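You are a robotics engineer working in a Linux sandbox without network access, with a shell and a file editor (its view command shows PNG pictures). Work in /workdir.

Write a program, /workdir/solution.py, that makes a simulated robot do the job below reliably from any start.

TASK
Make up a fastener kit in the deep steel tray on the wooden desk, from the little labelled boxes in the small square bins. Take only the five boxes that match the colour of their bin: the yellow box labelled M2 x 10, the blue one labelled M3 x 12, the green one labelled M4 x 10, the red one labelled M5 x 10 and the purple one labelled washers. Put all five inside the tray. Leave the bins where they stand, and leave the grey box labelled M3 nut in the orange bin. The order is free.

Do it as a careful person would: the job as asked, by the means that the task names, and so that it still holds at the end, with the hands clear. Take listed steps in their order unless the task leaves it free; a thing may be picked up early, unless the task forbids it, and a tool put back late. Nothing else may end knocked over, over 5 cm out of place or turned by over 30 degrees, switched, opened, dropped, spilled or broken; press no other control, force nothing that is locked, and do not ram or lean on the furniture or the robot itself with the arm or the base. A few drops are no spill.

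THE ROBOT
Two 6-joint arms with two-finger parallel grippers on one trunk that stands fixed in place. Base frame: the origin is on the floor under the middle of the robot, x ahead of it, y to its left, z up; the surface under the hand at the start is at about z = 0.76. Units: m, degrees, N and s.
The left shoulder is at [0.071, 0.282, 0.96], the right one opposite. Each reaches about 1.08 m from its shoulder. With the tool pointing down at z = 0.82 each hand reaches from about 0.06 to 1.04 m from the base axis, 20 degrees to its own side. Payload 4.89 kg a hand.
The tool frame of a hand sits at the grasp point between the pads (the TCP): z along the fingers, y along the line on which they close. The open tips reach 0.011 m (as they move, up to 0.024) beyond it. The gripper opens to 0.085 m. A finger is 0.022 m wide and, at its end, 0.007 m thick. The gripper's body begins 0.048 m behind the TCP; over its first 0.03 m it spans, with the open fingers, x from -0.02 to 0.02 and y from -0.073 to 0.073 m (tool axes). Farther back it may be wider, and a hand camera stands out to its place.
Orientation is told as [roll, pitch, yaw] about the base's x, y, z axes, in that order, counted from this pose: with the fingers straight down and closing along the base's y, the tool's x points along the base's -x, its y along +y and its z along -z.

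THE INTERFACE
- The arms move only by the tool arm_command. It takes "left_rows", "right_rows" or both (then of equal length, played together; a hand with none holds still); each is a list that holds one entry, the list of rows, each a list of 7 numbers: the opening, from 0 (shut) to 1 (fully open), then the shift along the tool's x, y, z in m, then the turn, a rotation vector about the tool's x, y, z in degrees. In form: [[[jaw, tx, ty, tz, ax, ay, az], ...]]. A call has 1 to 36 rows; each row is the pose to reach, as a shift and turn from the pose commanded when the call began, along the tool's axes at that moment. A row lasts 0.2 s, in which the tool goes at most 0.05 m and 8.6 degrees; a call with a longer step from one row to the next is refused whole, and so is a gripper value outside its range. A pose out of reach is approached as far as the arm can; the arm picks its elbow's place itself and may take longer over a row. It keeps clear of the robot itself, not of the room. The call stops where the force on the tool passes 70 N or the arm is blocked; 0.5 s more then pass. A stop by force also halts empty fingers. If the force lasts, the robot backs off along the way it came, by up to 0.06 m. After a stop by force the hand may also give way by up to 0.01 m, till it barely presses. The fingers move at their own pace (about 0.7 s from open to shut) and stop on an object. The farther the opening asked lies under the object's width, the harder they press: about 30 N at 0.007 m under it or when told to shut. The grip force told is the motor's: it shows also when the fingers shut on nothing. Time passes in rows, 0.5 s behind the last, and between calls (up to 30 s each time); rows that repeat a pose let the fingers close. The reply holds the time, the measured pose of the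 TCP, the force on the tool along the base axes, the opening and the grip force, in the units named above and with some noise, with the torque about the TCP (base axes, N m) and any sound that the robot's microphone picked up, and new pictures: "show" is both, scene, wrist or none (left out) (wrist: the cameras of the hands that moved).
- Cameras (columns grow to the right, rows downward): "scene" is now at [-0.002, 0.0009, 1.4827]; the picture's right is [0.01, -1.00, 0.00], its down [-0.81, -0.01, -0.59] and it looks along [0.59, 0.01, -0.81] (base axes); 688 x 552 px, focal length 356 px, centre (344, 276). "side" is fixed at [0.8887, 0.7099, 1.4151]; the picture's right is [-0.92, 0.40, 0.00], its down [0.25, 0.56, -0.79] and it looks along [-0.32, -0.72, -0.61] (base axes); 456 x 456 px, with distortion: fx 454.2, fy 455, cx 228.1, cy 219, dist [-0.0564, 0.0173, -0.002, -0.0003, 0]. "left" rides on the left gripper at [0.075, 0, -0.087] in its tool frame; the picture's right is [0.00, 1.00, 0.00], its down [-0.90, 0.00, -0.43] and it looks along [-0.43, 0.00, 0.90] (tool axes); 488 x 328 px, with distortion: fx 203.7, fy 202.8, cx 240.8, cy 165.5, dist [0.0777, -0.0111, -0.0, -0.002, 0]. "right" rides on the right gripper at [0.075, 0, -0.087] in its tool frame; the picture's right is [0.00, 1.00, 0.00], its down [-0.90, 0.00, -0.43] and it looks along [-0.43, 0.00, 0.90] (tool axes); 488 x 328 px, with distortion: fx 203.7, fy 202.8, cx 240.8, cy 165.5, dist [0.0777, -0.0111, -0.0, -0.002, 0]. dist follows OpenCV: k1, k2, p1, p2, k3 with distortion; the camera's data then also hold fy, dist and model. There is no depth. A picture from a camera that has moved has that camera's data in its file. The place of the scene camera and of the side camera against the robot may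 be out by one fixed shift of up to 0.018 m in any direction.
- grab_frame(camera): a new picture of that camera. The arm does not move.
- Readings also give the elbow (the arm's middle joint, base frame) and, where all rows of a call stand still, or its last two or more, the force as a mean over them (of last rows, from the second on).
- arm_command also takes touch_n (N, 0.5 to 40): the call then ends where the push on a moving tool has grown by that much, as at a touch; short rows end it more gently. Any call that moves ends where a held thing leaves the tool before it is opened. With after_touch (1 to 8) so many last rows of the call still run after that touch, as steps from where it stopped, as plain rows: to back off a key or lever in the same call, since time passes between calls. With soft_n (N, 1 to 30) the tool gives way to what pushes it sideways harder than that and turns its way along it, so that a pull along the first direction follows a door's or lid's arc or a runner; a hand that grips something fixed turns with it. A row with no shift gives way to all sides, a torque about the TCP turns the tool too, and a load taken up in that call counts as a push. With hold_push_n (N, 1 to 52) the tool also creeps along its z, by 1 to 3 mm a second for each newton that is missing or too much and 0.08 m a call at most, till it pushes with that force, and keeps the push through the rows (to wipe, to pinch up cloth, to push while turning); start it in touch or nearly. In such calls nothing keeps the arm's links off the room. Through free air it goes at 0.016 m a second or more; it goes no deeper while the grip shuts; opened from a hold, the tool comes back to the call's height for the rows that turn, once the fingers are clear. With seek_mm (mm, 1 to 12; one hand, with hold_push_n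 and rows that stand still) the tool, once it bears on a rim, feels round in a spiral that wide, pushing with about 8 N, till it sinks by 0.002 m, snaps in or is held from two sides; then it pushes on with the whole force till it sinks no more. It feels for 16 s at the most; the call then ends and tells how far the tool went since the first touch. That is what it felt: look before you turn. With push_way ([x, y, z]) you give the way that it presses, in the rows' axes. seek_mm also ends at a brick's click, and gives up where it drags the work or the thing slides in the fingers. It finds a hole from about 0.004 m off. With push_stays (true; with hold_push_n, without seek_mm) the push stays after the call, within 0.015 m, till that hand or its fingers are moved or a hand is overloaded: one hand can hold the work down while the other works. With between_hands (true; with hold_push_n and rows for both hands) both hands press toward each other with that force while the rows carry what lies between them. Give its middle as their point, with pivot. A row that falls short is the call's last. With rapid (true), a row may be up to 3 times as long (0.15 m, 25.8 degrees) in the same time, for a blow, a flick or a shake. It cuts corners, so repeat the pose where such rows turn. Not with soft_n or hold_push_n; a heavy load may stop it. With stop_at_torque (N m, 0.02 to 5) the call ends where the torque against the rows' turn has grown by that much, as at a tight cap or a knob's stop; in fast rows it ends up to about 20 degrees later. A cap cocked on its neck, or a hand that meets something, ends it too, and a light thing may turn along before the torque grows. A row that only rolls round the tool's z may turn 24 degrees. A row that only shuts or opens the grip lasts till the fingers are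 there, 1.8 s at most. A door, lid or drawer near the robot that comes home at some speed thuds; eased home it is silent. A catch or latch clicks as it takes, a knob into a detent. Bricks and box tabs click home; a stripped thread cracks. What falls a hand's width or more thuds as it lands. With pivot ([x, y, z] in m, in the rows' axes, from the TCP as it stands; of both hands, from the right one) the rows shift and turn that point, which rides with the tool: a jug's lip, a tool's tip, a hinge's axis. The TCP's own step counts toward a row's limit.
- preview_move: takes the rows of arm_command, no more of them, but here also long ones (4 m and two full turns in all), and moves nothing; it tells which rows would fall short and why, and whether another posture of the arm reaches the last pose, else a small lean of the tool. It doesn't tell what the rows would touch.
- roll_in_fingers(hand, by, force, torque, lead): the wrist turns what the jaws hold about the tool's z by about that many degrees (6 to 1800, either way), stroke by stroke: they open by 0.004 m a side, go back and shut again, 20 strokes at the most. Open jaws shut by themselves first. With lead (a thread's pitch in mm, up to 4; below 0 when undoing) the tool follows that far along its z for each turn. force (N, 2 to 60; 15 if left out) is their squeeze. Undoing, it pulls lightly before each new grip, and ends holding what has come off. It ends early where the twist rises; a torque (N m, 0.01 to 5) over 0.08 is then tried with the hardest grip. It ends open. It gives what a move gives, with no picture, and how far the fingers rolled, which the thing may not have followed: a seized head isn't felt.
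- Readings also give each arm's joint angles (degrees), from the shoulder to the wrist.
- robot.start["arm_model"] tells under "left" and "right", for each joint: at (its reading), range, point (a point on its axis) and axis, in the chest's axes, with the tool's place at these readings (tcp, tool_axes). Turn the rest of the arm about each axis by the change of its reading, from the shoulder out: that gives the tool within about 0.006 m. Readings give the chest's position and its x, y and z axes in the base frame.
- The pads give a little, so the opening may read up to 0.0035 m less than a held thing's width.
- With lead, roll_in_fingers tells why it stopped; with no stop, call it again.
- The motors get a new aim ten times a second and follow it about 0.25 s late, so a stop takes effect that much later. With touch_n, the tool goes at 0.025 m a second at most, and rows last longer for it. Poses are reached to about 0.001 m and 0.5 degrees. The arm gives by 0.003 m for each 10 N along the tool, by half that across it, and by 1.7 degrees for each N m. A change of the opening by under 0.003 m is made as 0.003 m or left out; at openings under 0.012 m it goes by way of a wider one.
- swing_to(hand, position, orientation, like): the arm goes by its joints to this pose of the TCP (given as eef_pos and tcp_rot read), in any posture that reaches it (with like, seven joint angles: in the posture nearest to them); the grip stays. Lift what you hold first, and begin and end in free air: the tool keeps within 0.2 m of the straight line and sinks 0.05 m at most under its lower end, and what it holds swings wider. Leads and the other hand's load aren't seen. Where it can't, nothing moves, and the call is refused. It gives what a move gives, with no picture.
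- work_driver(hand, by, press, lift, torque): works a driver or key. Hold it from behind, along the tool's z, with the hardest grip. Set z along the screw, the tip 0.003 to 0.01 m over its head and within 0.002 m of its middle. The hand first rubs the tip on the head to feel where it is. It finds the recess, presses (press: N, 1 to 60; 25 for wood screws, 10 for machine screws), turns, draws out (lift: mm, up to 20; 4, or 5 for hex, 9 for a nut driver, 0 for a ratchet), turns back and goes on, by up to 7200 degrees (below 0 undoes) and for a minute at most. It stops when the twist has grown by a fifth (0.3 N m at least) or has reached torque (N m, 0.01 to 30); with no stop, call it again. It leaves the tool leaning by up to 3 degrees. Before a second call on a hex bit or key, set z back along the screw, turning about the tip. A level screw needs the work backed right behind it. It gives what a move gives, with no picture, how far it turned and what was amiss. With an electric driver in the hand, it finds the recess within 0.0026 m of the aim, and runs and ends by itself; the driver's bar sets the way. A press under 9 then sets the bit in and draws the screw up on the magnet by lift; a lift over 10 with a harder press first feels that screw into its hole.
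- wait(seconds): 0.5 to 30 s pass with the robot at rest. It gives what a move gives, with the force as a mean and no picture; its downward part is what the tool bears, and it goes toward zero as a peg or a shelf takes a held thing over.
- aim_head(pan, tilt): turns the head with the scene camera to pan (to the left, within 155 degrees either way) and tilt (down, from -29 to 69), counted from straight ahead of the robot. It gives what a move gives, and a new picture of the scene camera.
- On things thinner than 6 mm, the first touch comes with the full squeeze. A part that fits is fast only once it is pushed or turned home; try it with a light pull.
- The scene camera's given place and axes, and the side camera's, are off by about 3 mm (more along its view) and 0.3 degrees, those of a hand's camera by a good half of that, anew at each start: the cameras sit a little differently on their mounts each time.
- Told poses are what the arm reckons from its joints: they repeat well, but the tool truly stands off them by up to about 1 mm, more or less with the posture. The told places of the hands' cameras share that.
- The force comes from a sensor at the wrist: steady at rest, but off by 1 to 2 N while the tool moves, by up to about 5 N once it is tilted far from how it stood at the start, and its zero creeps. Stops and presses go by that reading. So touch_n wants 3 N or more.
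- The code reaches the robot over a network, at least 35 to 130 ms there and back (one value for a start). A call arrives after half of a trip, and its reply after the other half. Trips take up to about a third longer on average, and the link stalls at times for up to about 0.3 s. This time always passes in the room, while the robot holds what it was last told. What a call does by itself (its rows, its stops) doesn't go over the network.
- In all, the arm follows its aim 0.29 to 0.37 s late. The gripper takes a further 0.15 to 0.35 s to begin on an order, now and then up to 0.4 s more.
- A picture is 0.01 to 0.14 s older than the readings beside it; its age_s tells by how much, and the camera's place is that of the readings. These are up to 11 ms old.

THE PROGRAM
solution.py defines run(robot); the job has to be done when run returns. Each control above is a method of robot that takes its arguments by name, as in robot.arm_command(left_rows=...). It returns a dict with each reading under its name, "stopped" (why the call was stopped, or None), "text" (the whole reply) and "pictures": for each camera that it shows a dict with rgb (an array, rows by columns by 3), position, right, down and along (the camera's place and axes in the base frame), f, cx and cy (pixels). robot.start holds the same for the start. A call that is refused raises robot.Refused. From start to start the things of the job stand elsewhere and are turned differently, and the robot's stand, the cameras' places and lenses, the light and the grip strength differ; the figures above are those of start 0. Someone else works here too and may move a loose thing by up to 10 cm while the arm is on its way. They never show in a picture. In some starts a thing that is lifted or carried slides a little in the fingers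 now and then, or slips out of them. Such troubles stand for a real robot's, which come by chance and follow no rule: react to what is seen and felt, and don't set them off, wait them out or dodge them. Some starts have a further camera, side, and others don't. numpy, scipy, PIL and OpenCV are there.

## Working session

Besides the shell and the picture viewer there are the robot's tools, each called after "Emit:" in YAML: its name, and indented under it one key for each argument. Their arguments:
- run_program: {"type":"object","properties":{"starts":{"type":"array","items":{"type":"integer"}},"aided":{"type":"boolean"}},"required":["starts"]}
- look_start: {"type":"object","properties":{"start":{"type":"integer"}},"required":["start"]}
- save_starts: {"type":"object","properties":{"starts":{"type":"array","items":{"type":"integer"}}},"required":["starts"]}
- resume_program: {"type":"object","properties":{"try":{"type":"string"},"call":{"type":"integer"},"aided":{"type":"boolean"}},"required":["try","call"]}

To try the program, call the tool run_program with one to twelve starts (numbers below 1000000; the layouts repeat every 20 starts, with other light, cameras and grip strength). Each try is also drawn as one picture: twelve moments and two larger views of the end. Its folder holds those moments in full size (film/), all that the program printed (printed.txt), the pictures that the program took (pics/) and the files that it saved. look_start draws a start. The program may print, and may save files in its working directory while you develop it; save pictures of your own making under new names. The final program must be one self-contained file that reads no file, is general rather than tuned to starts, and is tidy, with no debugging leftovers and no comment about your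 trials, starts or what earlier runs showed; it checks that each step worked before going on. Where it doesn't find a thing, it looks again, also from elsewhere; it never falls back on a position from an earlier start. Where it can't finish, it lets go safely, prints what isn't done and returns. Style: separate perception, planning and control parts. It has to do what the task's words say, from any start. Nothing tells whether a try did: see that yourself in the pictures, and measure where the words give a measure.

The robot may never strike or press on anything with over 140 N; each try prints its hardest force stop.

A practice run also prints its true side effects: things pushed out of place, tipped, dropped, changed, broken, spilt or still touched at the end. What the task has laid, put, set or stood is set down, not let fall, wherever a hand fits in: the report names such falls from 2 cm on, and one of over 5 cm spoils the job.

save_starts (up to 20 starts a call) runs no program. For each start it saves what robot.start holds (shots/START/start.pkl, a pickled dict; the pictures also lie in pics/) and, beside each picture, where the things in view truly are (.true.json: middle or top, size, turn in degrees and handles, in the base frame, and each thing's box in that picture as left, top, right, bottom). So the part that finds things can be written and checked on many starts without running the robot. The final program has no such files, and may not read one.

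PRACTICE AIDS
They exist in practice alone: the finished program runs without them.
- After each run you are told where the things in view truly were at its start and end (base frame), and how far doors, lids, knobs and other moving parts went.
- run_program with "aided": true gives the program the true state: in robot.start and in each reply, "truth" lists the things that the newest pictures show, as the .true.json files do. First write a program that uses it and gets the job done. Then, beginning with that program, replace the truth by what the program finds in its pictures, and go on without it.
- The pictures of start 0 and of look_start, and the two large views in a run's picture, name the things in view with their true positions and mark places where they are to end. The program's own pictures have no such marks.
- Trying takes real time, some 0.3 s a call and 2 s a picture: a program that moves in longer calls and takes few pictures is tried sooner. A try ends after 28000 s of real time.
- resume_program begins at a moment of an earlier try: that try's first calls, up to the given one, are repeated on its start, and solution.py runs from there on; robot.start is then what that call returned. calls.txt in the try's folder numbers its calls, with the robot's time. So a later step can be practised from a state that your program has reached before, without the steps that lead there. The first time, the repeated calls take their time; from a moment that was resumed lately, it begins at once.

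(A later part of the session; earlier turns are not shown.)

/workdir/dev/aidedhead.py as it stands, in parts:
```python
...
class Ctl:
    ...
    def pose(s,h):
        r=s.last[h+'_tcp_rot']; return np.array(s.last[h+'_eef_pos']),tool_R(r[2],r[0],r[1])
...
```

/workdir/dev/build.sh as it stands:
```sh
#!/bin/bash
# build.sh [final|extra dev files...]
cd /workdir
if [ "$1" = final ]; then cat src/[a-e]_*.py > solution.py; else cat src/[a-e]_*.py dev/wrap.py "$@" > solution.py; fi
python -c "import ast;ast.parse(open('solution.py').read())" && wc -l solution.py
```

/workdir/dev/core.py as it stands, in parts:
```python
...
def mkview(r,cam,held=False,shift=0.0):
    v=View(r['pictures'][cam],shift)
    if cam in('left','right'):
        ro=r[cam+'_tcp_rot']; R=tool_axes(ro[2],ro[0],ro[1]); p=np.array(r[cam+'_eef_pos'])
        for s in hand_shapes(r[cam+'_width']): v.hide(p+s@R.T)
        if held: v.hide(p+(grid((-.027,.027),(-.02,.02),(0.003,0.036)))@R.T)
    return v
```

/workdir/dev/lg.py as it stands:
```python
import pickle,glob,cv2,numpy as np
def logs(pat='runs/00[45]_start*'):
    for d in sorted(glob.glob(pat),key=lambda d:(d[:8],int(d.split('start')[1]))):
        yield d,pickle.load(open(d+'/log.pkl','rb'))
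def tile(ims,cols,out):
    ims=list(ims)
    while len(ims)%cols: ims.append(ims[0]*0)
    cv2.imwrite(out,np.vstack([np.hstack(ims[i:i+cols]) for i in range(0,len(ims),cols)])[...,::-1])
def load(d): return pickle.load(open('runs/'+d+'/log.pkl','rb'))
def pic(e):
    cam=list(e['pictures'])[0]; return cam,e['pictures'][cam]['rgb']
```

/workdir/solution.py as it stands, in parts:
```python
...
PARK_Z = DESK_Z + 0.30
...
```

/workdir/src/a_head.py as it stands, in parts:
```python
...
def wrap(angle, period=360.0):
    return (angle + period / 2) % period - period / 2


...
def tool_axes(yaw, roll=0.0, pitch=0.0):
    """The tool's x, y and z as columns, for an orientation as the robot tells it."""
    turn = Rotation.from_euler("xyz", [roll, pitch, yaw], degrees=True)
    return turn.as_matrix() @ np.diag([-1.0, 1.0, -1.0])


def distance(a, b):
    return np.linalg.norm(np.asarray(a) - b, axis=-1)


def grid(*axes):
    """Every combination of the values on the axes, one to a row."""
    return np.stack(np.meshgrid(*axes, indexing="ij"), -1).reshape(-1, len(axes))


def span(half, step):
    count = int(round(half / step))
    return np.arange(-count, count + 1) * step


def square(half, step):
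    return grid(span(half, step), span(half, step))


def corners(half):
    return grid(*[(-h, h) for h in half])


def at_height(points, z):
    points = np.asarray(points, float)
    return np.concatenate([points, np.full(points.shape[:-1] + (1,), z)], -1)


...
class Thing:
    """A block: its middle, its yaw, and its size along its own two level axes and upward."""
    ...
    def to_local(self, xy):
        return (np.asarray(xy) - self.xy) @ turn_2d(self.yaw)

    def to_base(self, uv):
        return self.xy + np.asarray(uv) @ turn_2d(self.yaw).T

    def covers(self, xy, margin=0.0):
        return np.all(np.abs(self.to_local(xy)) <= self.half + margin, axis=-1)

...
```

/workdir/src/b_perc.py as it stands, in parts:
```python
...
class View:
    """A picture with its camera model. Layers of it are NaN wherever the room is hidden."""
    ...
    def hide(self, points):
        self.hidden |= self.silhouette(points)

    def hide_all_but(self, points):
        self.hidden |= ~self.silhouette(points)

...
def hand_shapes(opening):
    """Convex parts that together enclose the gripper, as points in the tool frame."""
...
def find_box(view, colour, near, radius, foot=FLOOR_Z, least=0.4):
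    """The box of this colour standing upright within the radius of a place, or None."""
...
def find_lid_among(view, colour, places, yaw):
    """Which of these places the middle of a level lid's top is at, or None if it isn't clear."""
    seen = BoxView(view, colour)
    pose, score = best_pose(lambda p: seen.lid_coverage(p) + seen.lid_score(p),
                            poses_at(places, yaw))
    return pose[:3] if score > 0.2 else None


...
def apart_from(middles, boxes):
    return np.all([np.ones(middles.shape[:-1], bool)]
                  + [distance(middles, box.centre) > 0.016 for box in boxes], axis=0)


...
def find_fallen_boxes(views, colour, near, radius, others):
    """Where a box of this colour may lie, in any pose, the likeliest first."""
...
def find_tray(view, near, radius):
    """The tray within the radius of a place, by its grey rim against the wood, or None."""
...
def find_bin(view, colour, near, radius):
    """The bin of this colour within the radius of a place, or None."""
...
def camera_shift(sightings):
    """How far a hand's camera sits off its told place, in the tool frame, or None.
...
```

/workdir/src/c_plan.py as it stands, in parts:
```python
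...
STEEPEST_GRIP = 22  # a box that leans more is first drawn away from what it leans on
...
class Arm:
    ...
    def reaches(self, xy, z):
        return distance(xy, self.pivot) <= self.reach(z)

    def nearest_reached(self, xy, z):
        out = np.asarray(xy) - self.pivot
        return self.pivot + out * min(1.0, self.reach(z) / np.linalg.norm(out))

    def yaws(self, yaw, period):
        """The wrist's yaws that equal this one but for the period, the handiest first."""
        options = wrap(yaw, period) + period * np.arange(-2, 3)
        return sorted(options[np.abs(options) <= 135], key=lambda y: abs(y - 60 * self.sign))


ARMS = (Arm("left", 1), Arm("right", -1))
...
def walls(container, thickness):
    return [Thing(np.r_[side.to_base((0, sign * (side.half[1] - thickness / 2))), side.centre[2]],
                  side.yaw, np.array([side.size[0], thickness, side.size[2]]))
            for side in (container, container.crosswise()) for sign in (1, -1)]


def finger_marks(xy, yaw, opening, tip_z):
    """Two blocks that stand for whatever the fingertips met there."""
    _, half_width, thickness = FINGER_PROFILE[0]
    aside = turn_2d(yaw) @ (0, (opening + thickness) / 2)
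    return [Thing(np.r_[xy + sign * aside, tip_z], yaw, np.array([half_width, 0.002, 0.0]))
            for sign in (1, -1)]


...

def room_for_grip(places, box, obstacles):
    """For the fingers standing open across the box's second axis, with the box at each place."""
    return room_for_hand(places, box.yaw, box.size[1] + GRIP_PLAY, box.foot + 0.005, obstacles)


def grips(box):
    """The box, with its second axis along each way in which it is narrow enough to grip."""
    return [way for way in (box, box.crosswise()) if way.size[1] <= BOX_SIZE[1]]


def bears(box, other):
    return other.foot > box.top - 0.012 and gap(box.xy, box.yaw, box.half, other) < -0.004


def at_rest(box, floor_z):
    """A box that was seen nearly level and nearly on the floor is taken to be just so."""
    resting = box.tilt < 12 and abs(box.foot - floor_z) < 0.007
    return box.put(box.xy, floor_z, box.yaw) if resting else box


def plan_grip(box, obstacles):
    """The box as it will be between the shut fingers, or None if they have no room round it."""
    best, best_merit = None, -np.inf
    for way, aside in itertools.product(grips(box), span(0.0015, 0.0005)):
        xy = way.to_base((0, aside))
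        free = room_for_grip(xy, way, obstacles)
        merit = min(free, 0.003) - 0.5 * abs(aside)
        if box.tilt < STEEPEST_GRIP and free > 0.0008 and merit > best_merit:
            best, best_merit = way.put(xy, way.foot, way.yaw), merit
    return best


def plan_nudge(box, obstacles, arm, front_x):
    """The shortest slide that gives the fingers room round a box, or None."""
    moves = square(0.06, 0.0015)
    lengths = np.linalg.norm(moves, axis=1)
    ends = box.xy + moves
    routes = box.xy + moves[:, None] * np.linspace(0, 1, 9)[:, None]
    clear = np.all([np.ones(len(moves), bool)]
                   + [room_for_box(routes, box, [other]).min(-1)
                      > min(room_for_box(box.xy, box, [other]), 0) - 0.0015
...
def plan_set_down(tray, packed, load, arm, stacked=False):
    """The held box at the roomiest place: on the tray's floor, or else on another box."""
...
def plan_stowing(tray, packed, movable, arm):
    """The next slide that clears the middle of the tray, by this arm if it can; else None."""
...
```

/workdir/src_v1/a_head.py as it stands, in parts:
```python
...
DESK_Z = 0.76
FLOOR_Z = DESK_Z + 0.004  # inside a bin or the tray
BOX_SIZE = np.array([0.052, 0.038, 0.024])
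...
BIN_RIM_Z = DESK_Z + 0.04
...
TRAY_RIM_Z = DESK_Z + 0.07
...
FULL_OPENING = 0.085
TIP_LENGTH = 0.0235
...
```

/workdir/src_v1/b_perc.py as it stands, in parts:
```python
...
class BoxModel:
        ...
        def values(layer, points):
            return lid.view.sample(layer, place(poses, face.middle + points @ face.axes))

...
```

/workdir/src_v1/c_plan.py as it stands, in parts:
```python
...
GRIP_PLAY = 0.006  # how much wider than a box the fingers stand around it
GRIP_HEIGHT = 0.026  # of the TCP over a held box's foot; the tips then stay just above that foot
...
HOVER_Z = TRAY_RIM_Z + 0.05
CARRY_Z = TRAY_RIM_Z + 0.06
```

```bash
        for (route, free), (worker, idle) in itertools.product(corner_routes(tray, box, others),
                                                               (ARMS, ARMS[::-1])):
            # Near a wall the fingertips press beside the middle of the lid.
            beyond = route - np.clip(route, -FINGERTIP_RANGE, FINGERTIP_RANGE)
            offset = -beyond[0] - np.where(beyond[0] == 0, beyond[-1], 0)
            way = tray.to_base(np.clip(route + offset, -FINGERTIP_RANGE, FINGERTIP_RANGE))
            yaw = max(worker.yaws(tray.yaw, 90), key=lambda y: sight_line(tray, box, y))
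            if not (worker.reaches(way[0], HOVER_Z) and worker.reaches(way, TRAY_RIM_Z).all()
                    and room_for_hand(way, yaw, 0.0, box.top, taller).min() > 0):
                continue
            # Corners that the other arm reaches badly are taken first.
            merit = (100 * free + (worker is arm) + distance(way[-1], idle.pivot)
                     - 0.5 * distance(route[1:], route[:-1]).sum())
            if merit > best_merit:
                best, best_merit = Slide(worker, box, way, yaw), merit
    return best

E
cat > dev/e7.py <<'E'
import sys,time; sys.path.insert(0,'dev')
from dr import *
from multiprocessing import Pool
cv2.setNumThreads(1)
def others(D):
    t=D['truth']
    return [Thing(np.array(o['centre']),0,BOX_SIZE) for o in D['es'][0]['truth'] if o['name'] in('screw box','washer box') and distance(o['centre'],t['centre'])>.005 and (o['tilt']>0 or distance(o['centre'][:2],D['tray']['centre'][:2])<.1)]
def job(D):
    rng=np.random.default_rng(1); t=D['truth']; t0=time.time()
    b=find_fallen_boxes([vw(D['es'][i]) for i in (3,5,4)],D['colour'],np.array(t['centre'][:2])+rng.uniform(-.01,.01,2),.03,others(D))[0]
    t1=time.time()
    B=find_fallen_boxes([vw(D['es'][i]) for i in (0,1)],D['colour'],D['at'],.15,others(D))
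    bins=[(c,find_bin(vw(D['es'][4]),c,b.xy,.09)) for c in COLOURS]
    tb=[np.array(o['centre'][:2]) for o in D['es'][4]['truth'] if o['name']=='printed bin']
    return '%s t%3d h%2.0f| h%2.0f %s t%2.0f e%-12s s%.2f %2.0fs | d%3.0f %s %.0fs | nb%d %s'%(D['name'],t['tilt'],np.diff(t['foot_top_z'])[0]*1e3,b.size[2]*1e3,'U' if b.lid_up else ' ',b.tilt,((b.centre-t['centre'])*1e3).round().astype(int).tolist(),b.score,t1-t0,distance(D['at'],t['centre'][:2])*1e3,' '.join('%.0f/%.2f'%(distance(x.xy,t['centre'][:2])*1e3,x.score) for x in B[:2]),time.time()-t1,sum(distance(p,b.xy)<.09 for p in tb),' '.join('%s%.1f/%.2f'%(c[0],min([1]+[distance(x.xy,p) for p in tb])*1e3,x.score) for c,x in bins if x))
if __name__=='__main__':
  with Pool(2) as p: print('\n'.join(p.map(job,list(drops()),1)))
E
export OMP_NUM_THREADS=1; time python dev/e7.py
```

```text
40g t180 h24| h24   t 7 e[1, -1, 0]   s0.73  6s | d 22 4/0.77 4/0.76 7s | nb1 g1.2/0.82 p1.8/0.59
40r t 13 h33| h24 U t 4 e[-1, -1, 0]  s0.83  6s | d 31 2/0.72 2/0.72 8s | nb1 g1.2/0.59
40p t 87 h39| h38   t 0 e[1, -2, -5]  s0.45 22s | d 59 1/0.45 1/0.45 32s | nb0 
41y t180 h24| h24   t 0 e[0, 0, -2]   s0.68  6s | d 36 2/0.75 106/0.34 9s | nb0 
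41r t180 h24| h24   t 0 e[1, 0, 0]    s0.80  4s | d 17 1/0.79 1/0.79 7s | nb1 r1.1/0.85 p1.0/0.46
41g t180 h24| h24   t 0 e[-1, 1, -1]  s0.75  6s | d 26 1/0.75 1/0.75 8s | nb0 
41p t 87 h39| h38   t 2 e[-2, 4, -1]  s0.85  6s | d 40 1/0.80 1/0.80 6s | nb1 r0.7/0.74 p1.4/0.87
42r t  0 h24| h24 U t 0 e[0, 0, 0]    s0.88 20s | d 18 1/0.78 1/0.78 33s | nb0 
42y t 47 h44| h24 U t47 e[0, 0, -1]   s0.38 22s | d 57 2/0.38 11/0.38 36s | nb0 
42b t  0 h24| h24 U t 0 e[0, 0, 0]    s0.77  5s | d 13 1/0.71 1/0.71 8s | nb1 b0.6/0.89
43g t180 h24| h24   t 0 e[0, -1, -3]  s0.81  5s | d 19 2/0.85 9/0.62 7s | nb1 g0.7/0.86
43r t  0 h24| h24 U t 0 e[0, 0, 0]    s0.91  5s | d 12 0/0.78 0/0.78 6s | nb1 r1.3/0.88
44g t  0 h24| h24 U t 0 e[0, -1, 0]   s0.85  6s | d 35 0/0.82 0/0.82 8s | nb0 
45y t 87 h39| h38   t 0 e[0, 1, -2]   s0.81  6s | d 50 0/0.63 0/0.63 9s | nb1 
45p t180 h24| h24   t 0 e[1, -2, -2]  s0.75  5s | d 16 3/0.71 3/0.71 4s | nb1 p0.8/0.83
45g t180 h24| h24   t 0 e[1, -1, -4]  s0.61  6s | d 25 2/0.52 2/0.52 28s | nb0 
45r t 87 h39| h38   t 0 e[-1, -1, -2] s0.74  6s | d 34 4/0.68 4/0.68 8s | nb0 g2.3/0.46
46r t  0 h24| h24 U t 0 e[0, 0, -1]   s0.87  5s | d 69 1/0.80 1/0.80 6s | nb1 r0.9/0.63
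47y t180 h24| h24   t 0 e[1, -1, -2]  s0.37 20s | d 57 1/0.47 1/0.47 33s | nb0 
47r t 87 h39| h38   t 2 e[1, 2, -3]   s0.87  6s | d 63 3/0.89 3/0.89 8s | nb0 
47g t 87 h53| h52   t 4 e[0, 1, -2]   s0.69  6s | d  7 1/0.72 1/0.72 8s | nb0 
47p t  0 h24| h24 U t 0 e[1, 0, 1]    s0.89  4s | d 11 1/0.80 1/0.80 5s | nb1 r0.6/0.70 p0.6/0.84
48p t 87 h39| h38   t 3 e[0, 0, -3]   s0.69  6s | d 70 0/0.65 0/0.65 8s | nb0 
48g t 87 h39| h38   t 4 e[0, 1, -1]   s0.77  6s | d120 1/0.67 5/0.54 7s | nb0 
48r t  0 h24| h24 U t 0 e[1, 0, 0]    s0.91  4s | d  8 1/0.83 1/0.83 6s | nb1 r0.3/0.86
48y t 87 h53| h52   t 2 e[0, 0, 0]    s0.71  6s | d 55 0/0.63 2/0.47 8s | nb0 
49g t 87 h39| h38   t 4 e[-1, -1, -2] s0.82  5s | d 27 2/0.80 2/0.80 7s | nb1 g1.0/0.85
50g t180 h24| h24   t 0 e[0, 0, -1]   s0.83  5s | d 16 1/0.78 9/0.66 7s | nb1 g0.8/0.86
50r t  0 h24| h24 U t 0 e[0, 0, 0]    s0.91  5s | d  2 1/0.83 1/0.83 6s | nb1 r0.9/0.87
50p t  0 h24| h24 U t 0 e[0, 0, 0]    s0.82  5s | d  4 1/0.70 0/0.70 6s | nb1 g1.8/0.78
50y t180 h24| h24   t 0 e[0, 0, -1]   s0.82  5s | d  7 0/0.73 7/0.59 7s | nb1 y0.3/0.83
52g t180 h24| h24   t 2 e[1, -2, -1]  s0.70  6s | d 29 3/0.66 3/0.66 8s | nb0 
52r t  0 h24| h24 U t 0 e[1, -2, 0]   s0.86  6s | d  2 2/0.79 2/0.79 7s | nb0 
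52p t 87 h39| h38   t 0 e[2, -2, -2]  s0.84  5s | d 19 3/0.82 3/0.82 5s | nb1 p1.1/0.87
52y t 87 h53| h52   t 4 e[-1, 0, 0]   s0.71  7s | d 25 7/0.68 7/0.52 9s | nb0 
real	5m17.997s
user	10m22.726s
sys	0m2.618s
```

```bash
cd /workdir && python - <<'E'
s=open('src/c_plan.py').read()
a=s.index("def plan_grip("); b=s.index("def plan_nudge(")
s=s[:a]+'''def plan_grip(box, obstacles):
    """The box as it will be between the shut fingers and their opening before, or None."""
    best, best_merit = None, -np.inf
    plays = (GRIP_PLAY,) if box.upright else (GRIP_PLAY, 1.5 * GRIP_PLAY, 2 * GRIP_PLAY)
    for way, play, aside in itertools.product(grips(box), plays, span(0.0015, 0.0005)):
        xy = way.to_base((0, aside))
        free = room_for_grip(xy, way, obstacles, play)
        merit = min(free, 0.003) + 0.25 * play - 0.5 * abs(aside)
        if box.tilt < STEEPEST_GRIP and free > 0.0008 and merit > best_merit:
            best, best_merit = (way.put(xy, way.foot, way.yaw), way.size[1] + play), merit
    return best


'''+s[b:]
s=s.replace('''def room_for_grip(places, box, obstacles):''','''def room_for_grip(places, box, obstacles, play=GRIP_PLAY):''')
s=s.replace("box.size[1] + GRIP_PLAY, box.foot + 0.005","box.size[1] + play, box.foot + 0.005")
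open('src/c_plan.py','w').write(s)
E
cat > src/d_ctl.py <<'E'

# ---------------------------------------------------------------------------------------------
# Control
# ---------------------------------------------------------------------------------------------

SLIDE_PRESS_N = 4


class Setback(Exception):
    """A step didn't work; the job goes on from a new look."""


class Slipped(Setback):
    """The box has left the fingers."""


class Hand:
    """One arm with its gripper and camera. The tool always points straight down."""

    def __init__(self, robot, arm):
        self.robot = robot
        self.arm = arm
        self.reply = robot.start
        self.opening = FULL_OPENING
        self.load = None  # the held box, as it stood when it was taken
        self.camera_shift = None  # till it has been measured

    def _reading(self, name):
        return self.reply[f"{self.arm.side}_{name}"]

    @property
    def position(self):
        return np.array(self._reading("eef_pos"))

    @property
    def xy(self):
        return self.position[:2]

    @property
    def z(self):
        return self.position[2]

    @property
    def yaw(self):
        return self._reading("tcp_rot")[2]

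    @property
    def axes(self):
        roll, pitch, yaw = self._reading("tcp_rot")
        return tool_axes(yaw, roll, pitch)

    @property
    def width(self):
        return self._reading("width")

    def _command(self, xy, z, yaw, step=0.045, dwell=0, **options):
        """One call along a straight line. Tells why it was stopped on the way, or None."""
        axes, turn = self.axes, yaw - self.yaw
        shift = axes.T @ (np.r_[xy, z] - self.position)
        count = int(np.ceil(max(np.linalg.norm(shift) / step, abs(turn) / 8, 1)))
        rows = []
        for part in np.arange(1, count + 1) / count:
            rotation = Rotation.from_matrix(axes.T @ tool_axes(self.yaw + turn * part))
            rows.append([float(self.opening / FULL_OPENING), *(shift * part).tolist(),
                         *rotation.as_rotvec(degrees=True).tolist()])
        rows = (rows + [rows[-1]] * dwell)[:36]
        try:
            self.reply = self.robot.arm_command(**{f"{self.arm.side}_rows": [rows]}, **options)
        except self.robot.Refused as refusal:
            raise Setback(f"a move was refused: {refusal}") from refusal
        stopped = self.reply["stopped"]
        if self.load is not None and ("left the tool" in (stopped or "")
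                                      or self.width < self.load.size[1] - 0.01):
            self.load = None
            raise Slipped("a box slipped out of the fingers")
        return stopped

    def move(self, xy, z, yaw, dwell=0):
        """Goes through free air to a pose, and checks that it got there."""
        for _ in range(3):
            stopped = self._command(xy, z, yaw, dwell=dwell)
            if stopped:
                raise Setback(f"the {self.arm.side} arm was {stopped}")
            if distance(self.position, np.r_[xy, z]) < 0.002 and abs(self.yaw - yaw) < 1.5:
                return
        raise Setback(f"the {self.arm.side} arm did not reach its aim")

    def rise(self):
        """Up, till the fingers and what they hold are clear of the things below."""
        clear_z = HOVER_Z if self.load is None else CARRY_Z
        # At the end of its reach the hand has to draw back as it rises, but not within the tray.
        levels = [clear_z] if self.arm.reaches(self.xy, clear_z) else [TRAY_RIM_Z + 0.01, clear_z]
        for z in levels:
            if self.z < z - 0.002:
                self.move(self.arm.nearest_reached(self.xy, z), z, self.yaw)

    def travel(self, xy, z, yaw, opening=None):
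        """Over the things to a place, or as near to it as the arm reaches."""
        self.rise()
        if opening is not None:
            self.opening = opening
        self.move(self.arm.nearest_reached(xy, z), z, yaw, dwell=1)

    def park(self):
        spot = np.array([0.58, 0.40 * self.arm.sign])
        if distance(self.position, np.r_[spot, PARK_Z]) > 0.01:
            self.travel(spot, PARK_Z, 0.0)

    def set_opening(self, opening):
        self.opening = opening
        self._command(self.xy, self.z, self.yaw, dwell=2)

    def grip(self, box):
        """Shuts the fingers. Tells whether they hold something as wide as the box."""
        opening = self.opening
        self.set_opening(0.0)
        if -0.007 < self.width - box.size[1] < 0.002:
            self.load = box
        else:
            self.set_opening(opening)
        return self.load is not None

    def release(self):
        opening, self.load = self.load.size[1] + GRIP_PLAY, None
        self.set_opening(opening)

    def feel_down(self, xy, z, force):
        """Slowly down to a height, or till it touches something."""
        self._command(xy, z, self.yaw, step=0.02, touch_n=force)

    def press_along(self, way):
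        """Keeps a light press on what the fingertips touch and draws it along a way."""
        for xy in way:
            stopped = self._command(xy, self.z, self.yaw, step=0.008, dwell=1,
                                    hold_push_n=SLIDE_PRESS_N)
            if stopped:
                raise Setback(f"a slide was {stopped}")

    def look(self, past_load=True):
        """A new picture. The gripper is masked in it, and with past_load also the held box."""
        picture = self.robot.grab_frame(camera=self.arm.side)["pictures"][self.arm.side]
        view = View(picture, 0.0 if self.camera_shift is None else self.axes @ self.camera_shift)
        shapes = hand_shapes(self.width)
        if past_load and self.load is not None:
            x, y = self.load.half + 0.002
            shapes.append(grid((-x, x), (-y, y),
                               (GRIP_HEIGHT - self.load.size[2], GRIP_HEIGHT + 0.012)))
        for shape in shapes:
            view.hide(self.position + shape @ self.axes.T)
        return view

E
cat > src/e_job.py <<'E'

# ---------------------------------------------------------------------------------------------
# The job
# ---------------------------------------------------------------------------------------------

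WORK_AREA = (np.array([0.70, 0.0]), 0.55)  # middle and radius of what the arms reach on the desk
SEARCH_SPOTS = grid([0.74], span(0.4, 0.2))  # together they show the work area
MOVED_RADIUS = 0.12  # how far a thing may be from where it was last seen
MOST_STEPS, MOST_TRIES, MOST_SLIDES, MOST_SEARCHES = 70, 12, 5, 2


@dataclass(eq=False)
class Item:
    """One of the five boxes, and how far the work on it has got."""
    colour: str
    box: Thing = None  # as it was last seen or put
    unsure: bool = True  # it has to be looked for before anything is done with it
    fallen: bool = False  # it has slipped, and has not been set down since
    snags: tuple = ()  # what the fingers have met beside it
    tries: int = 0
    slides: int = 0
    failed_searches: int = 0


class Desk:
    """What is known of the things on the desk, and the ways of looking at them."""

    def __init__(self, robot):
        self.robot = robot
        self.hands = {arm.side: Hand(robot, arm) for arm in ARMS}
        self.hand = None  # the one that is out over the desk
        self.items = [Item(colour) for colour in COLOURS]
        self.tray = None
        self.bins = {}

    def use(self, arm):
        hand = self.hands[arm.side]
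        if self.hand not in (None, hand):
            self.hand.park()
        self.hand = hand
        return hand

    def use_at(self, xy):
        return self.use(min(ARMS, key=lambda arm: distance(xy, arm.pivot)))

    def lying(self):
        """The items whose boxes lie somewhere, as far as is known."""
        return [item for item in self.items if item.box is not None]

    def in_tray(self):
        if self.tray is None:
            return []
        return [item for item in self.lying() if self.tray.covers(item.box.xy)]

    def obstacles_for(self, item):
        bin_walls = [wall for bin_ in self.bins.values() for wall in walls(bin_, BIN_WALL)]
        boxes = [other.box for other in self.in_tray() if other is not item]
        return bin_walls + walls(self.tray, TRAY_WALL) + boxes + list(item.snags)

    def overviews(self):
        """Pictures of the desk, each from somewhere else."""
        for hand in self.hands.values():
            hand.park()
        yield View(self.robot.grab_frame(camera="scene")["pictures"]["scene"])
        for (y, yaw), arm in itertools.product(((0.22, 0), (0.04, 90), (0.36, -90)), ARMS):
            hand = self.use(arm)
            hand.travel((0.72, y * arm.sign), PARK_Z, yaw * arm.sign)
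            yield hand.look()
        self.hand.park()
        for pan in (25, -25, 0):
            yield View(self.robot.aim_head(pan=pan, tilt=50)["pictures"]["scene"])

    def survey(self):
        """Finds the tray and the boxes roughly."""
        for view in self.overviews():
            self.tray = self.tray or find_tray(view, *WORK_AREA)
            for item in self.items:
                if item.box is None:
                    item.box = find_box(view, item.colour, *WORK_AREA, least=0.25)
                    item.unsure = item.box is None
            if self.tray is not None and len(self.lying()) == len(self.items):
                return

    def across_tray(self):
        """The yaw at which the fingers close along the tray, with the camera over its side."""
        return self.hand.arm.yaws(self.tray.yaw + 90, 180)[0]

    def look_at_tray(self):
        """Finds the tray anew from right above, and gives that picture."""
        for _ in range(3):
            yaw, before = self.across_tray(), self.tray
            self.hand.travel(before.xy - 0.045 * tool_axes(yaw)[:2, 0], TRAY_LOOK_Z, yaw)
            view = self.hand.look()
            self.tray = find_tray(view, before.xy, MOVED_RADIUS)
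            if self.tray is None:
                raise Setback("the tray is not where it was")
            if (distance(self.tray.xy, before.xy) < 0.015
                    and abs(wrap(self.tray.yaw - before.yaw, 180)) < 15):
                return view
        raise Setback("the tray could not be measured")

    def inspect_tray(self):
        """Finds the tray anew, and the upright boxes that should be in it."""
        inside = self.in_tray()
        view = self.look_at_tray()
        view.hide_all_but(at_height(self.tray.to_base(corners(self.tray.half)), TRAY_RIM_Z))
        for item in inside:
            covered = any(bears(item.box, other.box) for other in inside)
            if item.box.upright and not (covered or item.unsure):
                box = find_box(view, item.colour, self.tray.xy, 0.09, item.box.foot)
                item.box, item.unsure = box or item.box, box is None

    def note_bins(self, view, xy):
        for colour in COLOURS:
            bin_ = find_bin(view, colour, xy, 0.09)
            if bin_ is not None:
                self.bins[colour] = bin_

    def calibrate(self, item):
        """Finds how the hand's camera sits, from views of an upright box from different sides."""
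        hand, box = self.hand, item.box
        yaw = hand.arm.yaws(box.yaw, 180)[0]
        yaw = yaw if abs(yaw) > 45 else 90.0 * hand.arm.sign
        opposite = yaw - np.copysign(180, yaw)
        sightings = []
        for turn, aside in ((opposite, 0.0), (yaw, 0.08), (yaw, -0.08), (yaw, 0.0)):
            hand.travel(box.xy + aside * tool_axes(turn)[:2, 1], CLOSE_LOOK_Z, turn)
            view = hand.look()
            seen = find_box(view, item.colour, box.xy, 0.04, box.foot)
            if seen is None:
                return
            sightings.append((hand.axes, view.origin, np.r_[seen.xy, seen.top]))
        hand.camera_shift = camera_shift(sightings)

    def hover_over(self, item):
        """Brings a hand right over an upright box, and measures it and the bins about it."""
        hand = self.use_at(item.box.xy)
        for attempt in range(6):
            box = item.box
            hand.travel(box.xy, HOVER_Z if attempt else TRAY_LOOK_Z, hand.arm.yaws(box.yaw, 180)[0])
            view = hand.look()
            seen = find_box(view, item.colour, box.xy, MOVED_RADIUS, box.foot)
            if seen is None:
                break
            item.box = seen
            if hand.camera_shift is None and attempt < 2:
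                self.calibrate(item)
            elif attempt and distance(seen.xy, box.xy) < 0.008:
                self.note_bins(view, seen.xy)
                return
        item.unsure = True
        raise Setback(f"the {item.colour} box is not where it was")

    def look_around(self, xy, z):
        """Pictures of a place from both sides and from the middle, clear of the tray's walls."""
        hand = self.use_at(xy)
        yaw = 90.0 * hand.arm.sign
        if self.tray.covers(xy):
            xy, yaw = self.tray.xy, self.across_tray()
        views = []
        for aside in (-0.06, 0.06, 0.0):
            hand.travel(xy + tool_axes(yaw)[:2, :2] @ (-0.03, aside), z, yaw)
            views.append(hand.look())
        return views

    def candidates(self, item, xy, z, radius):
        views = self.look_around(xy, z)
        others = [other.box for other in self.lying() if other is not item and not other.unsure]
        return find_fallen_boxes(views, item.colour, xy, radius, others), views[-1]

    def examine(self, item, xy):
        """The box in any pose close to a place, or None."""
        boxes, view = self.candidates(item, xy, CLOSE_LOOK_Z, 0.03)
        if not boxes or boxes[0].score < FAINT_SCORE:
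            return None
        self.note_bins(view, boxes[0].xy)
        contained = any(thing.covers(boxes[0].xy) for thing in (self.tray, *self.bins.values()))
        return at_rest(boxes[0], FLOOR_Z if contained else DESK_Z)

    def likely_places(self, item):
        """Where the box was last, and then what looks like it farther and farther away."""
        spots = list(SEARCH_SPOTS)
        if item.box is not None:
            yield item.box.xy
            spots = [item.box.xy] + sorted(spots, key=lambda spot: distance(spot, item.box.xy))
        for spot in spots:
            boxes, _ = self.candidates(item, spot, WIDE_LOOK_Z, 0.16)
            for rank, box in enumerate(boxes):
                if box.score > FAINT_SCORE and apart_from(box.centre, boxes[:rank]):
                    yield box.xy

    def locate(self, item):
        """Searches for a box in any pose. A faint likeness will do where it was expected."""
        found = []
        for xy in self.likely_places(item):
            box = self.examine(item, xy)
            if box is not None:
                expected = item.box is not None and distance(box.centre, item.box.centre) < 0.008
                if box.score > SURE_SCORE or expected:
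                    found = [box]
                    break
                if self.tray.covers(box.xy):
                    found.append(box)
        item.unsure = not found
        item.failed_searches = 0 if found else item.failed_searches + 1
        if not found:
            raise Setback(f"the {item.colour} box was not found")
        item.box = max(found, key=lambda box: box.score)

    def measure(self, item):
        """A close and fresh look at a box that is about to be handled."""
        if item.box.upright:
            self.hover_over(item)
            return
        hand = self.use_at(item.box.xy)
        marks = [other for other in self.lying() if other.box.upright and not other.unsure]
        if hand.camera_shift is None and marks:
            self.calibrate(min(marks, key=lambda other: distance(other.box.xy, hand.arm.pivot)))
        self.locate(item)


class Job:
    """Decides on the next step and carries it out."""

    def __init__(self, robot):
        self.desk = Desk(robot)
        self.carried = None
        self.tray_touched = False

    def undone(self):
        inside = self.desk.in_tray()
        return [item for item in self.desk.items
                if item not in inside or item.unsure or item.fallen]

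    def do(self):
        for _ in range(MOST_STEPS):
            try:
                self.free_hand()
                if not self.step():
                    break
            except Setback as setback:
                self.take_note(setback)
        for _ in range(3):
            try:
                self.free_hand()
                for hand in self.desk.hands.values():
                    hand.park()
                break
            except Setback as setback:
                self.take_note(setback)

    def take_note(self, setback):
        print(f"Trying again: {setback}.")
        if isinstance(setback, Slipped):
            item, hand, self.carried = self.carried, self.desk.hand, None
            item.box = Thing(np.r_[hand.xy, DESK_Z], hand.yaw, BOX_SIZE)
            item.unsure = item.fallen = True

    def step(self):
        """One look, slide or box. Tells whether anything was left to do."""
        desk = self.desk
        if desk.tray is None:
            desk.survey()
            if desk.tray is None:
                return False
        if self.tray_touched:
            desk.inspect_tray()
            self.tray_touched = False
        for item in desk.items:
            if item.unsure and item.failed_searches < MOST_SEARCHES:
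                desk.locate(item)
        waiting = [item for item in self.undone() if not item.unsure and item.tries < MOST_TRIES]
        if not waiting:
            return False
        item = min(waiting, key=self.turn_of)
        slide = self.next_stowing() if item not in desk.in_tray() or item.tries % 4 == 3 else None
        if slide is not None:
            self.stow(slide)
        else:
            self.fetch(item)
        return True

    def turn_of(self, item):
        """What is in the way goes first, what can't be stowed upright last; else left to right."""
        desk = self.desk
        in_the_way = item.fallen and (item in desk.in_tray() or any(
            distance(item.box.xy, other.box.xy) < 0.05 for other in desk.lying() if other is not item))
        return item.tries // 4, not in_the_way, not item.box.lid_up, item.box.xy @ (0.7, -1)

    def next_stowing(self):
        inside = self.desk.in_tray()
        movable = [item.box for item in inside
                   if item not in self.undone() and item.slides < MOST_SLIDES]
        if not movable:
            return None
        return plan_stowing(self.desk.tray, [item.box for item in inside], movable,
                            self.desk.hand.arm)

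    def stow(self, slide):
        item = next(item for item in self.desk.items if item.box is slide.box)
        item.slides += 1
        self.slide(item, slide)

    def fetch(self, item):
        """Takes a box to the tray, or else slides it to where the fingers fit round it."""
        desk = self.desk
        item.tries += 1
        desk.measure(item)
        obstacles = desk.obstacles_for(item)
        grip = plan_grip(item.box, obstacles)
        if grip is not None:
            self.pick_up(item, *grip)
            self.put_in_tray(item)
            return
        front_x = min(thing.xy[0] for thing in (desk.tray, *desk.bins.values()))
        nudge = plan_nudge(item.box, obstacles, desk.hand.arm, front_x)
        item.snags = ()
        if nudge is None:
            raise Setback(f"the fingers have no room at the {item.colour} box")
        self.slide(item, nudge)

    def pick_up(self, item, box, opening):
        hand = self.desk.hand
        yaw = min(hand.arm.yaws(box.yaw, 180), key=lambda yaw: abs(yaw - hand.yaw))
        hand.travel(box.xy, HOVER_Z, yaw, opening)
        if item.box.upright:
            hand.move(box.xy, max(box.top, BIN_RIM_Z) + TIP_LENGTH + 0.008, yaw, dwell=1)
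            seen = find_box(hand.look(), item.colour, box.xy, MOVED_RADIUS, box.foot)
            if seen is None or distance(seen.xy, item.box.xy) > 0.002:
                raise Setback(f"the {item.colour} box has moved")
        grip_z = box.foot + GRIP_HEIGHT
        hand.feel_down(box.xy, grip_z, 5)
        if hand.z > grip_z + 0.006:
            item.unsure = True
            item.snags = finger_marks(box.xy, yaw, opening, hand.z - TIP_LENGTH)
            raise Setback(f"the fingers met something beside the {item.colour} box")
        if not hand.grip(box.put(hand.xy, box.foot, hand.yaw)):
            item.unsure = True
            raise Setback(f"the grip on the {item.colour} box failed")
        self.carried, item.box, item.snags = item, None, ()
        hand.rise()

    def put_in_tray(self, item):
        desk, hand = self.desk, self.desk.hand
        for _ in range(3):
            desk.inspect_tray()
            packed = [other.box for other in desk.in_tray()]
            target = plan_set_down(desk.tray, packed, hand.load, hand.arm)
            if target is None and self.next_stowing() is None:
                target = plan_set_down(desk.tray, packed, hand.load, hand.arm, stacked=True)
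            if target is None:
                break
            self.tray_touched = True
            if self.lower(item, target):
                self.let_go(target)
                return
        raise Setback(f"there was no room for the {item.colour} box")

    def lower(self, item, target):
        """Lowers the held box till it stands. Tells whether that is on what was expected."""
        hand = self.desk.hand
        hand.travel(target.xy, CARRY_Z, target.yaw)
        grip_z = target.foot + GRIP_HEIGHT
        hand.feel_down(target.xy, grip_z - 0.005, 4)
        high = hand.z - grip_z
        if high > 0.02:
            return False
        if high < 0.006 or not target.upright:
            return True
        # Either the box has slid down in the fingers, or something is in the way.
        heights = target.top + np.arange(-0.006, high + 0.003, 0.0005)
        lid = find_lid_among(hand.look(past_load=False), item.colour,
                             np.array([(*hand.xy, z) for z in heights]), hand.yaw)
        return lid is None or lid[2] < target.top + 0.006

    def let_go(self, box):
        item, self.carried = self.carried, None
        item.box, item.fallen, item.unsure = box, False, not box.upright
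        self.desk.hand.release()
        self.desk.hand.rise()

    def slide(self, item, slide):
        hand, box = self.desk.use(slide.arm), item.box
        in_tray = item in self.desk.in_tray()
        self.tray_touched = self.tray_touched or in_tray
        item.unsure = not box.upright
        hand.travel(slide.way[0], HOVER_Z, slide.yaw, 0.0)
        touch_z, leeway = box.top + TIP_LENGTH, 0.004 if box.upright else 0.014
        hand.feel_down(slide.way[0], touch_z - leeway - 0.002, 3)
        if abs(hand.z - touch_z) > leeway:
            raise Setback(f"the fingertips did not meet the {item.colour} box")
        if in_tray and box.upright:
            places = at_height(box.xy + square(0.024, 0.001), box.top)
            lid = find_lid_among(hand.look(), item.colour, places, box.yaw)
            if lid is None or distance(lid[:2], box.xy) > 0.004:
                raise Setback(f"the {item.colour} box has moved")
        hand.press_along(slide.way)
        item.box = replace(box, centre=box.centre + np.r_[slide.way[-1] - slide.way[0], 0])
        hand.rise()

    def free_hand(self):
        """Leaves the working hand empty and clear; a held box goes back where it came from."""
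        hand = self.desk.hand
        if hand is not None and hand.load is not None:
            box = hand.load
            hand.travel(box.xy, CARRY_Z, box.yaw)
            hand.feel_down(box.xy, box.foot + GRIP_HEIGHT - 0.005, 4)
            self.let_go(box)

    def report(self):
        if self.desk.tray is None:
            print("Not done: the tray was not found.")
            return
        for item in self.undone():
            if item in self.desk.in_tray() and not item.unsure:
                print(f"Not done: the {item.colour} box fell into the tray and was not set down.")
            else:
                print(f"Not done: the {item.colour} box was not seen in the tray.")
        if not self.undone():
            print("All five boxes are in the tray.")


def run(robot):
    job = Job(robot)
    job.do()
    job.report()
E
cat > dev/wrap.py <<'E'


# ---- development wrapper (not part of the final program) ----
import builtins, pickle, traceback
_F = open('detail.txt', 'w')
_T = [0.0]; _TR = [[]]; _J = [None]
def LOG(*a):
    builtins.print(_T[0], *a, file=_F, flush=True)
def print(*a):
    LOG(*a)
    if not a[0].startswith("Trying"): builtins.print(_T[0], *a)
class _Spy:
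    def __init__(s, r):
        s._r = r; s.start = r.start; s.Refused = r.Refused; s.log = []; s.last = r.start
    def __getattr__(s, n):
        f = getattr(s._r, n)
        def call(**k):
            L = f(**k); _T[0] = L.get('time_s', _T[0])
            if L.get('stopped') and 'changed by as much' not in L['stopped']: LOG('STOPPED', L['stopped'])
            if 'truth' in L: _TR[0] = L['truth']
            if 'left_eef_pos' in L: s.last = L
            if L.get('pictures'):
                st = traceback.extract_stack(limit=7)
                e = {a: b for a, b in {**s.last, **L}.items() if a != 'text'}
                e['where'] = [x.name for x in st[:-1]]
                D = _J[0].desk
                e['shift'] = {h: np.zeros(3) if D.hands[h].camera_shift is None else D.hands[h].camera_shift.copy() for h in D.hands}
                e['held'] = None if D.hand is None or D.hand.load is None else D.hand.load.size
                s.log.append(e)
            return L
        return call
def _err(x, names=('screw box', 'washer box')):
    c = [t for t in _TR[0] if t['name'] in names]
    if not c: return ''
    t = min(c, key=lambda t: np.linalg.norm(x.centre - t['centre']))
    return 'e%s%s' % (((x.centre - t['centre']) * 1e3).round().astype(int).tolist(), 'T%d' % t['tilt'] if t['tilt'] else '')
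def _d(b):
    if b is None: return 'None'
    return '%s y%.0f h%.0f%s f%.0f t%.0f s%.2f %s' % ((b.xy * 1e3).round().astype(int).tolist(), b.yaw, b.size[2] * 1e3, 'U' if b.lid_up else '', (b.foot - FLOOR_Z) * 1e3, b.tilt, b.score, _err(b))
def _after(owner, name, fn):
    f = owner[name] if isinstance(owner, dict) else getattr(owner, name)
    def g(*a, **k):
        out = f(*a, **k); fn(out, *a, **k); return out
    owner.__setitem__(name, g) if isinstance(owner, dict) else setattr(owner, name, g)
_after(Job, '__init__', lambda o, s, r: _J.__setitem__(0, s))
_after(Desk, 'survey', lambda o, s: LOG('survey', s.tray and round(s.tray.score, 2), [i.box and round(i.box.score, 2) for i in s.items]))
_after(Desk, 'inspect_tray', lambda o, s: LOG('tray', s.tray.xy.round(3), round(s.tray.yaw, 1), _err(s.tray, ['ultrasonic tank']), 's%.2f' % s.tray.score, '|', *['%s %s %.0f s%.2f%s %s;' % (i.colour[0], (s.tray.to_local(i.box.xy) * 1e3).round().astype(int).tolist(), wrap(i.box.yaw - s.tray.yaw - 90, 180), i.box.score, '?' * i.unsure + '' if i.box.upright else 'ODD', _err(i.box)) for i in s.in_tray()]))
_after(Desk, 'calibrate', lambda o, s, i: LOG('calib', s.hand.arm.side, None if s.hand.camera_shift is None else (s.hand.camera_shift * 1e3).round(1)))
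_after(Desk, 'examine', lambda o, s, i, xy: LOG('NOTE examine', i.colour, _d(o)))
_after(Desk, 'measure', lambda o, s, i: LOG('measure', i.colour, _d(i.box)))
_after(globals(), 'plan_grip', lambda o, b, obs: LOG('grip', o and (round(o[1], 3), round(1e3 * float(room_for_grip(o[0].xy, o[0], obs, o[1] - o[0].size[1])), 1))))
_after(globals(), 'plan_nudge', lambda o, b, *a: LOG('NOTE nudge', o and (((o.way[1] - o.way[0]) * 1e3).round().tolist(), ((o.way[0] - b.xy) * 1e3).round().tolist())))
_after(Hand, 'grip', lambda o, s, b: LOG('shut', o, s.width))
_after(Job, 'lower', lambda o, s, i, t: LOG('set', i.colour, o, round((s.desk.hand.z - t.foot - GRIP_HEIGHT) * 1e3, 1), 'STACK' * bool(t.foot > .77)))
_after(Job, 'slide', lambda o, s, i, t: LOG('slid', i.colour))
_run = run
def run(robot):
    spy = _Spy(robot)
    try:
        _run(spy)
    finally:
        pickle.dump(spy.log, open('log.pkl', 'wb'))
E
cat > dev/inject.py <<'E'

# test drops: the fingers open on purpose during a carry
_rng = [None]; _left = [1]
_put = Job.put_in_tray
def _put2(self, item):
    hand = self.desk.hand
    if _rng[0] is None:
        _rng[0] = np.random.default_rng(int(abs(hand.robot.start['left_eef_pos'][0]) * 1e6)); _left.append(set(_rng[0].choice(5, 2, replace=False).tolist())); _left[0] = 0
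    rng = _rng[0]; n = _left[0]
    if not item.fallen:
        _left[0] += 1
        if n in _left[1]:
            f = rng.choice([0, rng.uniform(0.1, .5), rng.uniform(.3, 1), rng.uniform(.7, 1.1)])
            xy = hand.xy + (self.desk.tray.xy - hand.xy) * f
            hand.move(hand.arm.nearest_reached(xy, CARRY_Z), CARRY_Z - .015 * (f == 0), hand.yaw + (self.desk.across_tray() - hand.yaw) * min(f, 1))
            hand.load = None; hand.opening = .06
            hand._command(hand.xy + (self.desk.tray.xy - xy) * .1 * (f > 0), hand.z, hand.yaw, dwell=3); hand.opening = 0.0
            LOG('NOTE DROP', item.colour, round(f, 2))
            raise Slipped('test drop')
    _put(self, item)
Job.put_in_tray = _put2
E
cat > dev/sum.py <<'E'
import sys,glob,re
W=int(sys.argv[2]) if len(sys.argv)>2 else 700
for d in sorted(glob.glob('/workdir/runs/%s_start*'%sys.argv[1]),key=lambda d:int(d.split('start')[1])):
    L=open(d+'/detail.txt').read().splitlines()
    ev=[];prev=None
    for l in L:
        if 'Trying' in l or 'STOPPED' in l or 'NOTE' in l or 'STACK' in l:
            m=l.split(' ',1)[1].replace('Trying again: ','!').replace('the ','').replace('NOTE ','').replace(', ',',').replace('; commanded pose is now measured one','')
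            m=re.sub(r'examine (\w)\w+ \[.*?\] y\S+',r'ex \1',m)
            if m!=prev and 'test drop' not in m: ev.append(l.split('.')[0]+' '+m)
            prev=m
    sets=[l.split()[4] for l in L if ' set ' in l]
    errs=[abs(int(x)) for l in L if ' tray ' in l for m in re.findall(r'e\[(.*?)\]',l) for x in m.split(',')]
    cal=[l for l in L if ' calib ' in l]
    print('##',d.split('start')[1],L[-1][:70],'| set',','.join(sets),'| err',max(errs or [0]),'| cal',len(cal),'|','; '.join(ev)[:W])
E
cat > dev/e3.py <<'E'
import sys,time,pickle,json; sys.path.insert(0,'dev')
from lg import *; from core import *
t0=time.time()
for s in range(20):
    r=pickle.load(open(f'shots/{s}/start.pkl','rb'))
    tr=[t for cam in('scene','left','right') for t in json.load(open(f'shots/{s}/pics/000_{cam}.true.json'))['things']]
    bx={tuple(t['centre']):t for t in tr if t['name'] in('screw box','washer box')}
    W=dict(zip(['red','purple','green','yellow','blue'],sorted(bx.values(),key=lambda t:(round(t['centre'][1],2),t['centre'][0]))))
    W['tray']=[t for t in tr if t['name']=='ultrasonic tank'][0]
    out=''
    for cam in('scene','left','right'):
        v=mkview(r,cam); out+=' |'+cam[0]
        for c in ['tray']+list(COLOURS):
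            b=find_tray(v,np.array([0.7,0]),0.55) if c=='tray' else find_box(v,c,np.array([0.7,0]),0.55,least=0)
            if b is None: out+='   -  '; continue
            e=np.linalg.norm(b.xy-W[c]['centre'][:2])*1e3
            out+=f" {b.score*100:2.0f}/{e:<2.0f}" if e<40 else f" {b.score*100:2.0f}!!!"
    print(f'{s:2}',out)
print(time.time()-t0)
E
dev/build.sh dev/inject.py; python dev/e3.py
```

```text
1472 solution.py
 0  |s 56/13 53/14 61/14 72/11 74/10 74/11 |l 62/5  65/3  52/5    -   20!!!   -   |r 62/5  63/2  63/3  68/2  70/2  64/3 
 1  |s 51/9    -   47/22 71/10 76/13 73/13 |l   -   53/4  21/12 69/5  65/6    -   |r 42/3    -     -   63/2  72/2  61/2 
 2  |s 48/8  54/16 51/15 76/6  77/7  67/5  |l   -   48/1  26/19 76/1  71/0    -   |r 44/5    -   38/3  59/2  75/2  63/2 
 3  |s 52/20 57/13 56/26 74/22 81/21 67/22 |l 44/2  42/5  43/6  61/6  58/6    -   |r 41/2    -   35/2  62/0  72/1  63/0 
 4  |s 43/10 40/19 52/13 59/11 67/10 62/10 |l   -   41/3  38/4  53/1  48/1    -   |r 44/4  54/6  32/6  59/2  67/2  60/3 
 5  |s 55/7  49/14 57/4  62/5  66/6  58/4  |l 42/6  51/4  35/16 67/8  21!!! 59/9  |r 36/3  17!!!   -   70/2  77/2  62/2 
 6  |s 57/10 43/11 54/7  72/9  76/10 74/10 |l 51/2  54/0  33/13 73/2  21!!! 64/2  |r 31/3  36/14 32/16 65/1  80/0  71/0 
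 7  |s 53/9  43/14 54/5  62/4  65/3  62/2  |l 60/1  59/2  55/2  78/2  18/12 71/4  |r 34/7    -     -   60/5  80/3  39/14
 8  |s 50/2  49/19 52/6  73/7  66/7  59/7  |l   -   52/1  43/1  70/2  40/3  32/3  |r 50/7    -   16/29 70/3  74/2  63/2 
 9  |s 42/13 34/26 40/13 53/12 51/12 47/12 |l   -   51/2  50/2  77/6    -   33/10 |r 47/0  13/16 69/6  67/2  76/2  73/2 
10  |s 48/10 20!!! 49/8  63/10 65/10 62/10 |l 54/2  40/12 41/2  70/4  24!!! 61/4  |r 41/3  48/3  49/2  60/2  64/2  56/2 
11  |s 46/12 38/23 54/15 58/14 66/15 59/16 |l 40/1  44/1  37/3  62/3  60/3  43/2  |r 54/4  27/11 73/3  77/3  87/3  81/3 
12  |s 53/16   -   38/28 57/18 72/17 59/19 |l   -   33/12 44/3  71/6  13/26 20/11 |r 32/4    -   51/2  67/1  89/1  75/1 
13  |s 56/8  51/6  51/13 60/7  67/6  57/6  |l   -   50/4  49/6  65/5  59/7    -   |r 47/4    -     -   69/1  75/1  64/2 
14  |s 39/11 44/16 31/14 54/4  60/3  52/5  |l   -     -   56/1  72/2    -     -   |r   -     -   46/6  51/2  85/2  77/2 
15  |s 52/13 55/17 61/19 63/13 70/12 64/14 |l 61/3  61/3  44/5  69/5  60/7  56/7  |r   -     -   55/2  66/1  74/2  68/2 
16  |s 54/15 46/19 49/22 59/16 59/15 52/17 |l 53/4  57/3  47/4  77/5  25!!! 68/5  |r 37/7    -     -   78/4  88/3  69/3 
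17  |s 55/10 46/9  48/13 64/11 64/9  55/11 |l 43/4  57/2  43/1  22/15 38!!!   -   |r   -   46/3    -   54/2  58/3  51/4 
18  |s 56/11 46/25 52/7  76/11 86/11 79/11 |l   -   39/2  35/2  51/3  49/3    -   |r 36/2    -     -   63/2  71/2  61/0 
19  |s 50/7  36/19 55/13 54/10 57/11 57/13 |l 34/3  43/1  36/1  50/2  35!!! 12/9  |r 41/3  27/6  30/9  64/2  74/2  61/1 
69.95678806304932
```

```bash
cd /workdir && sed -i 's/\*WORK_AREA, least=0.25)/*WORK_AREA, least=0.3)/' src/e_job.py && dev/build.sh dev/inject.py
```

```text
1472 solution.py
```

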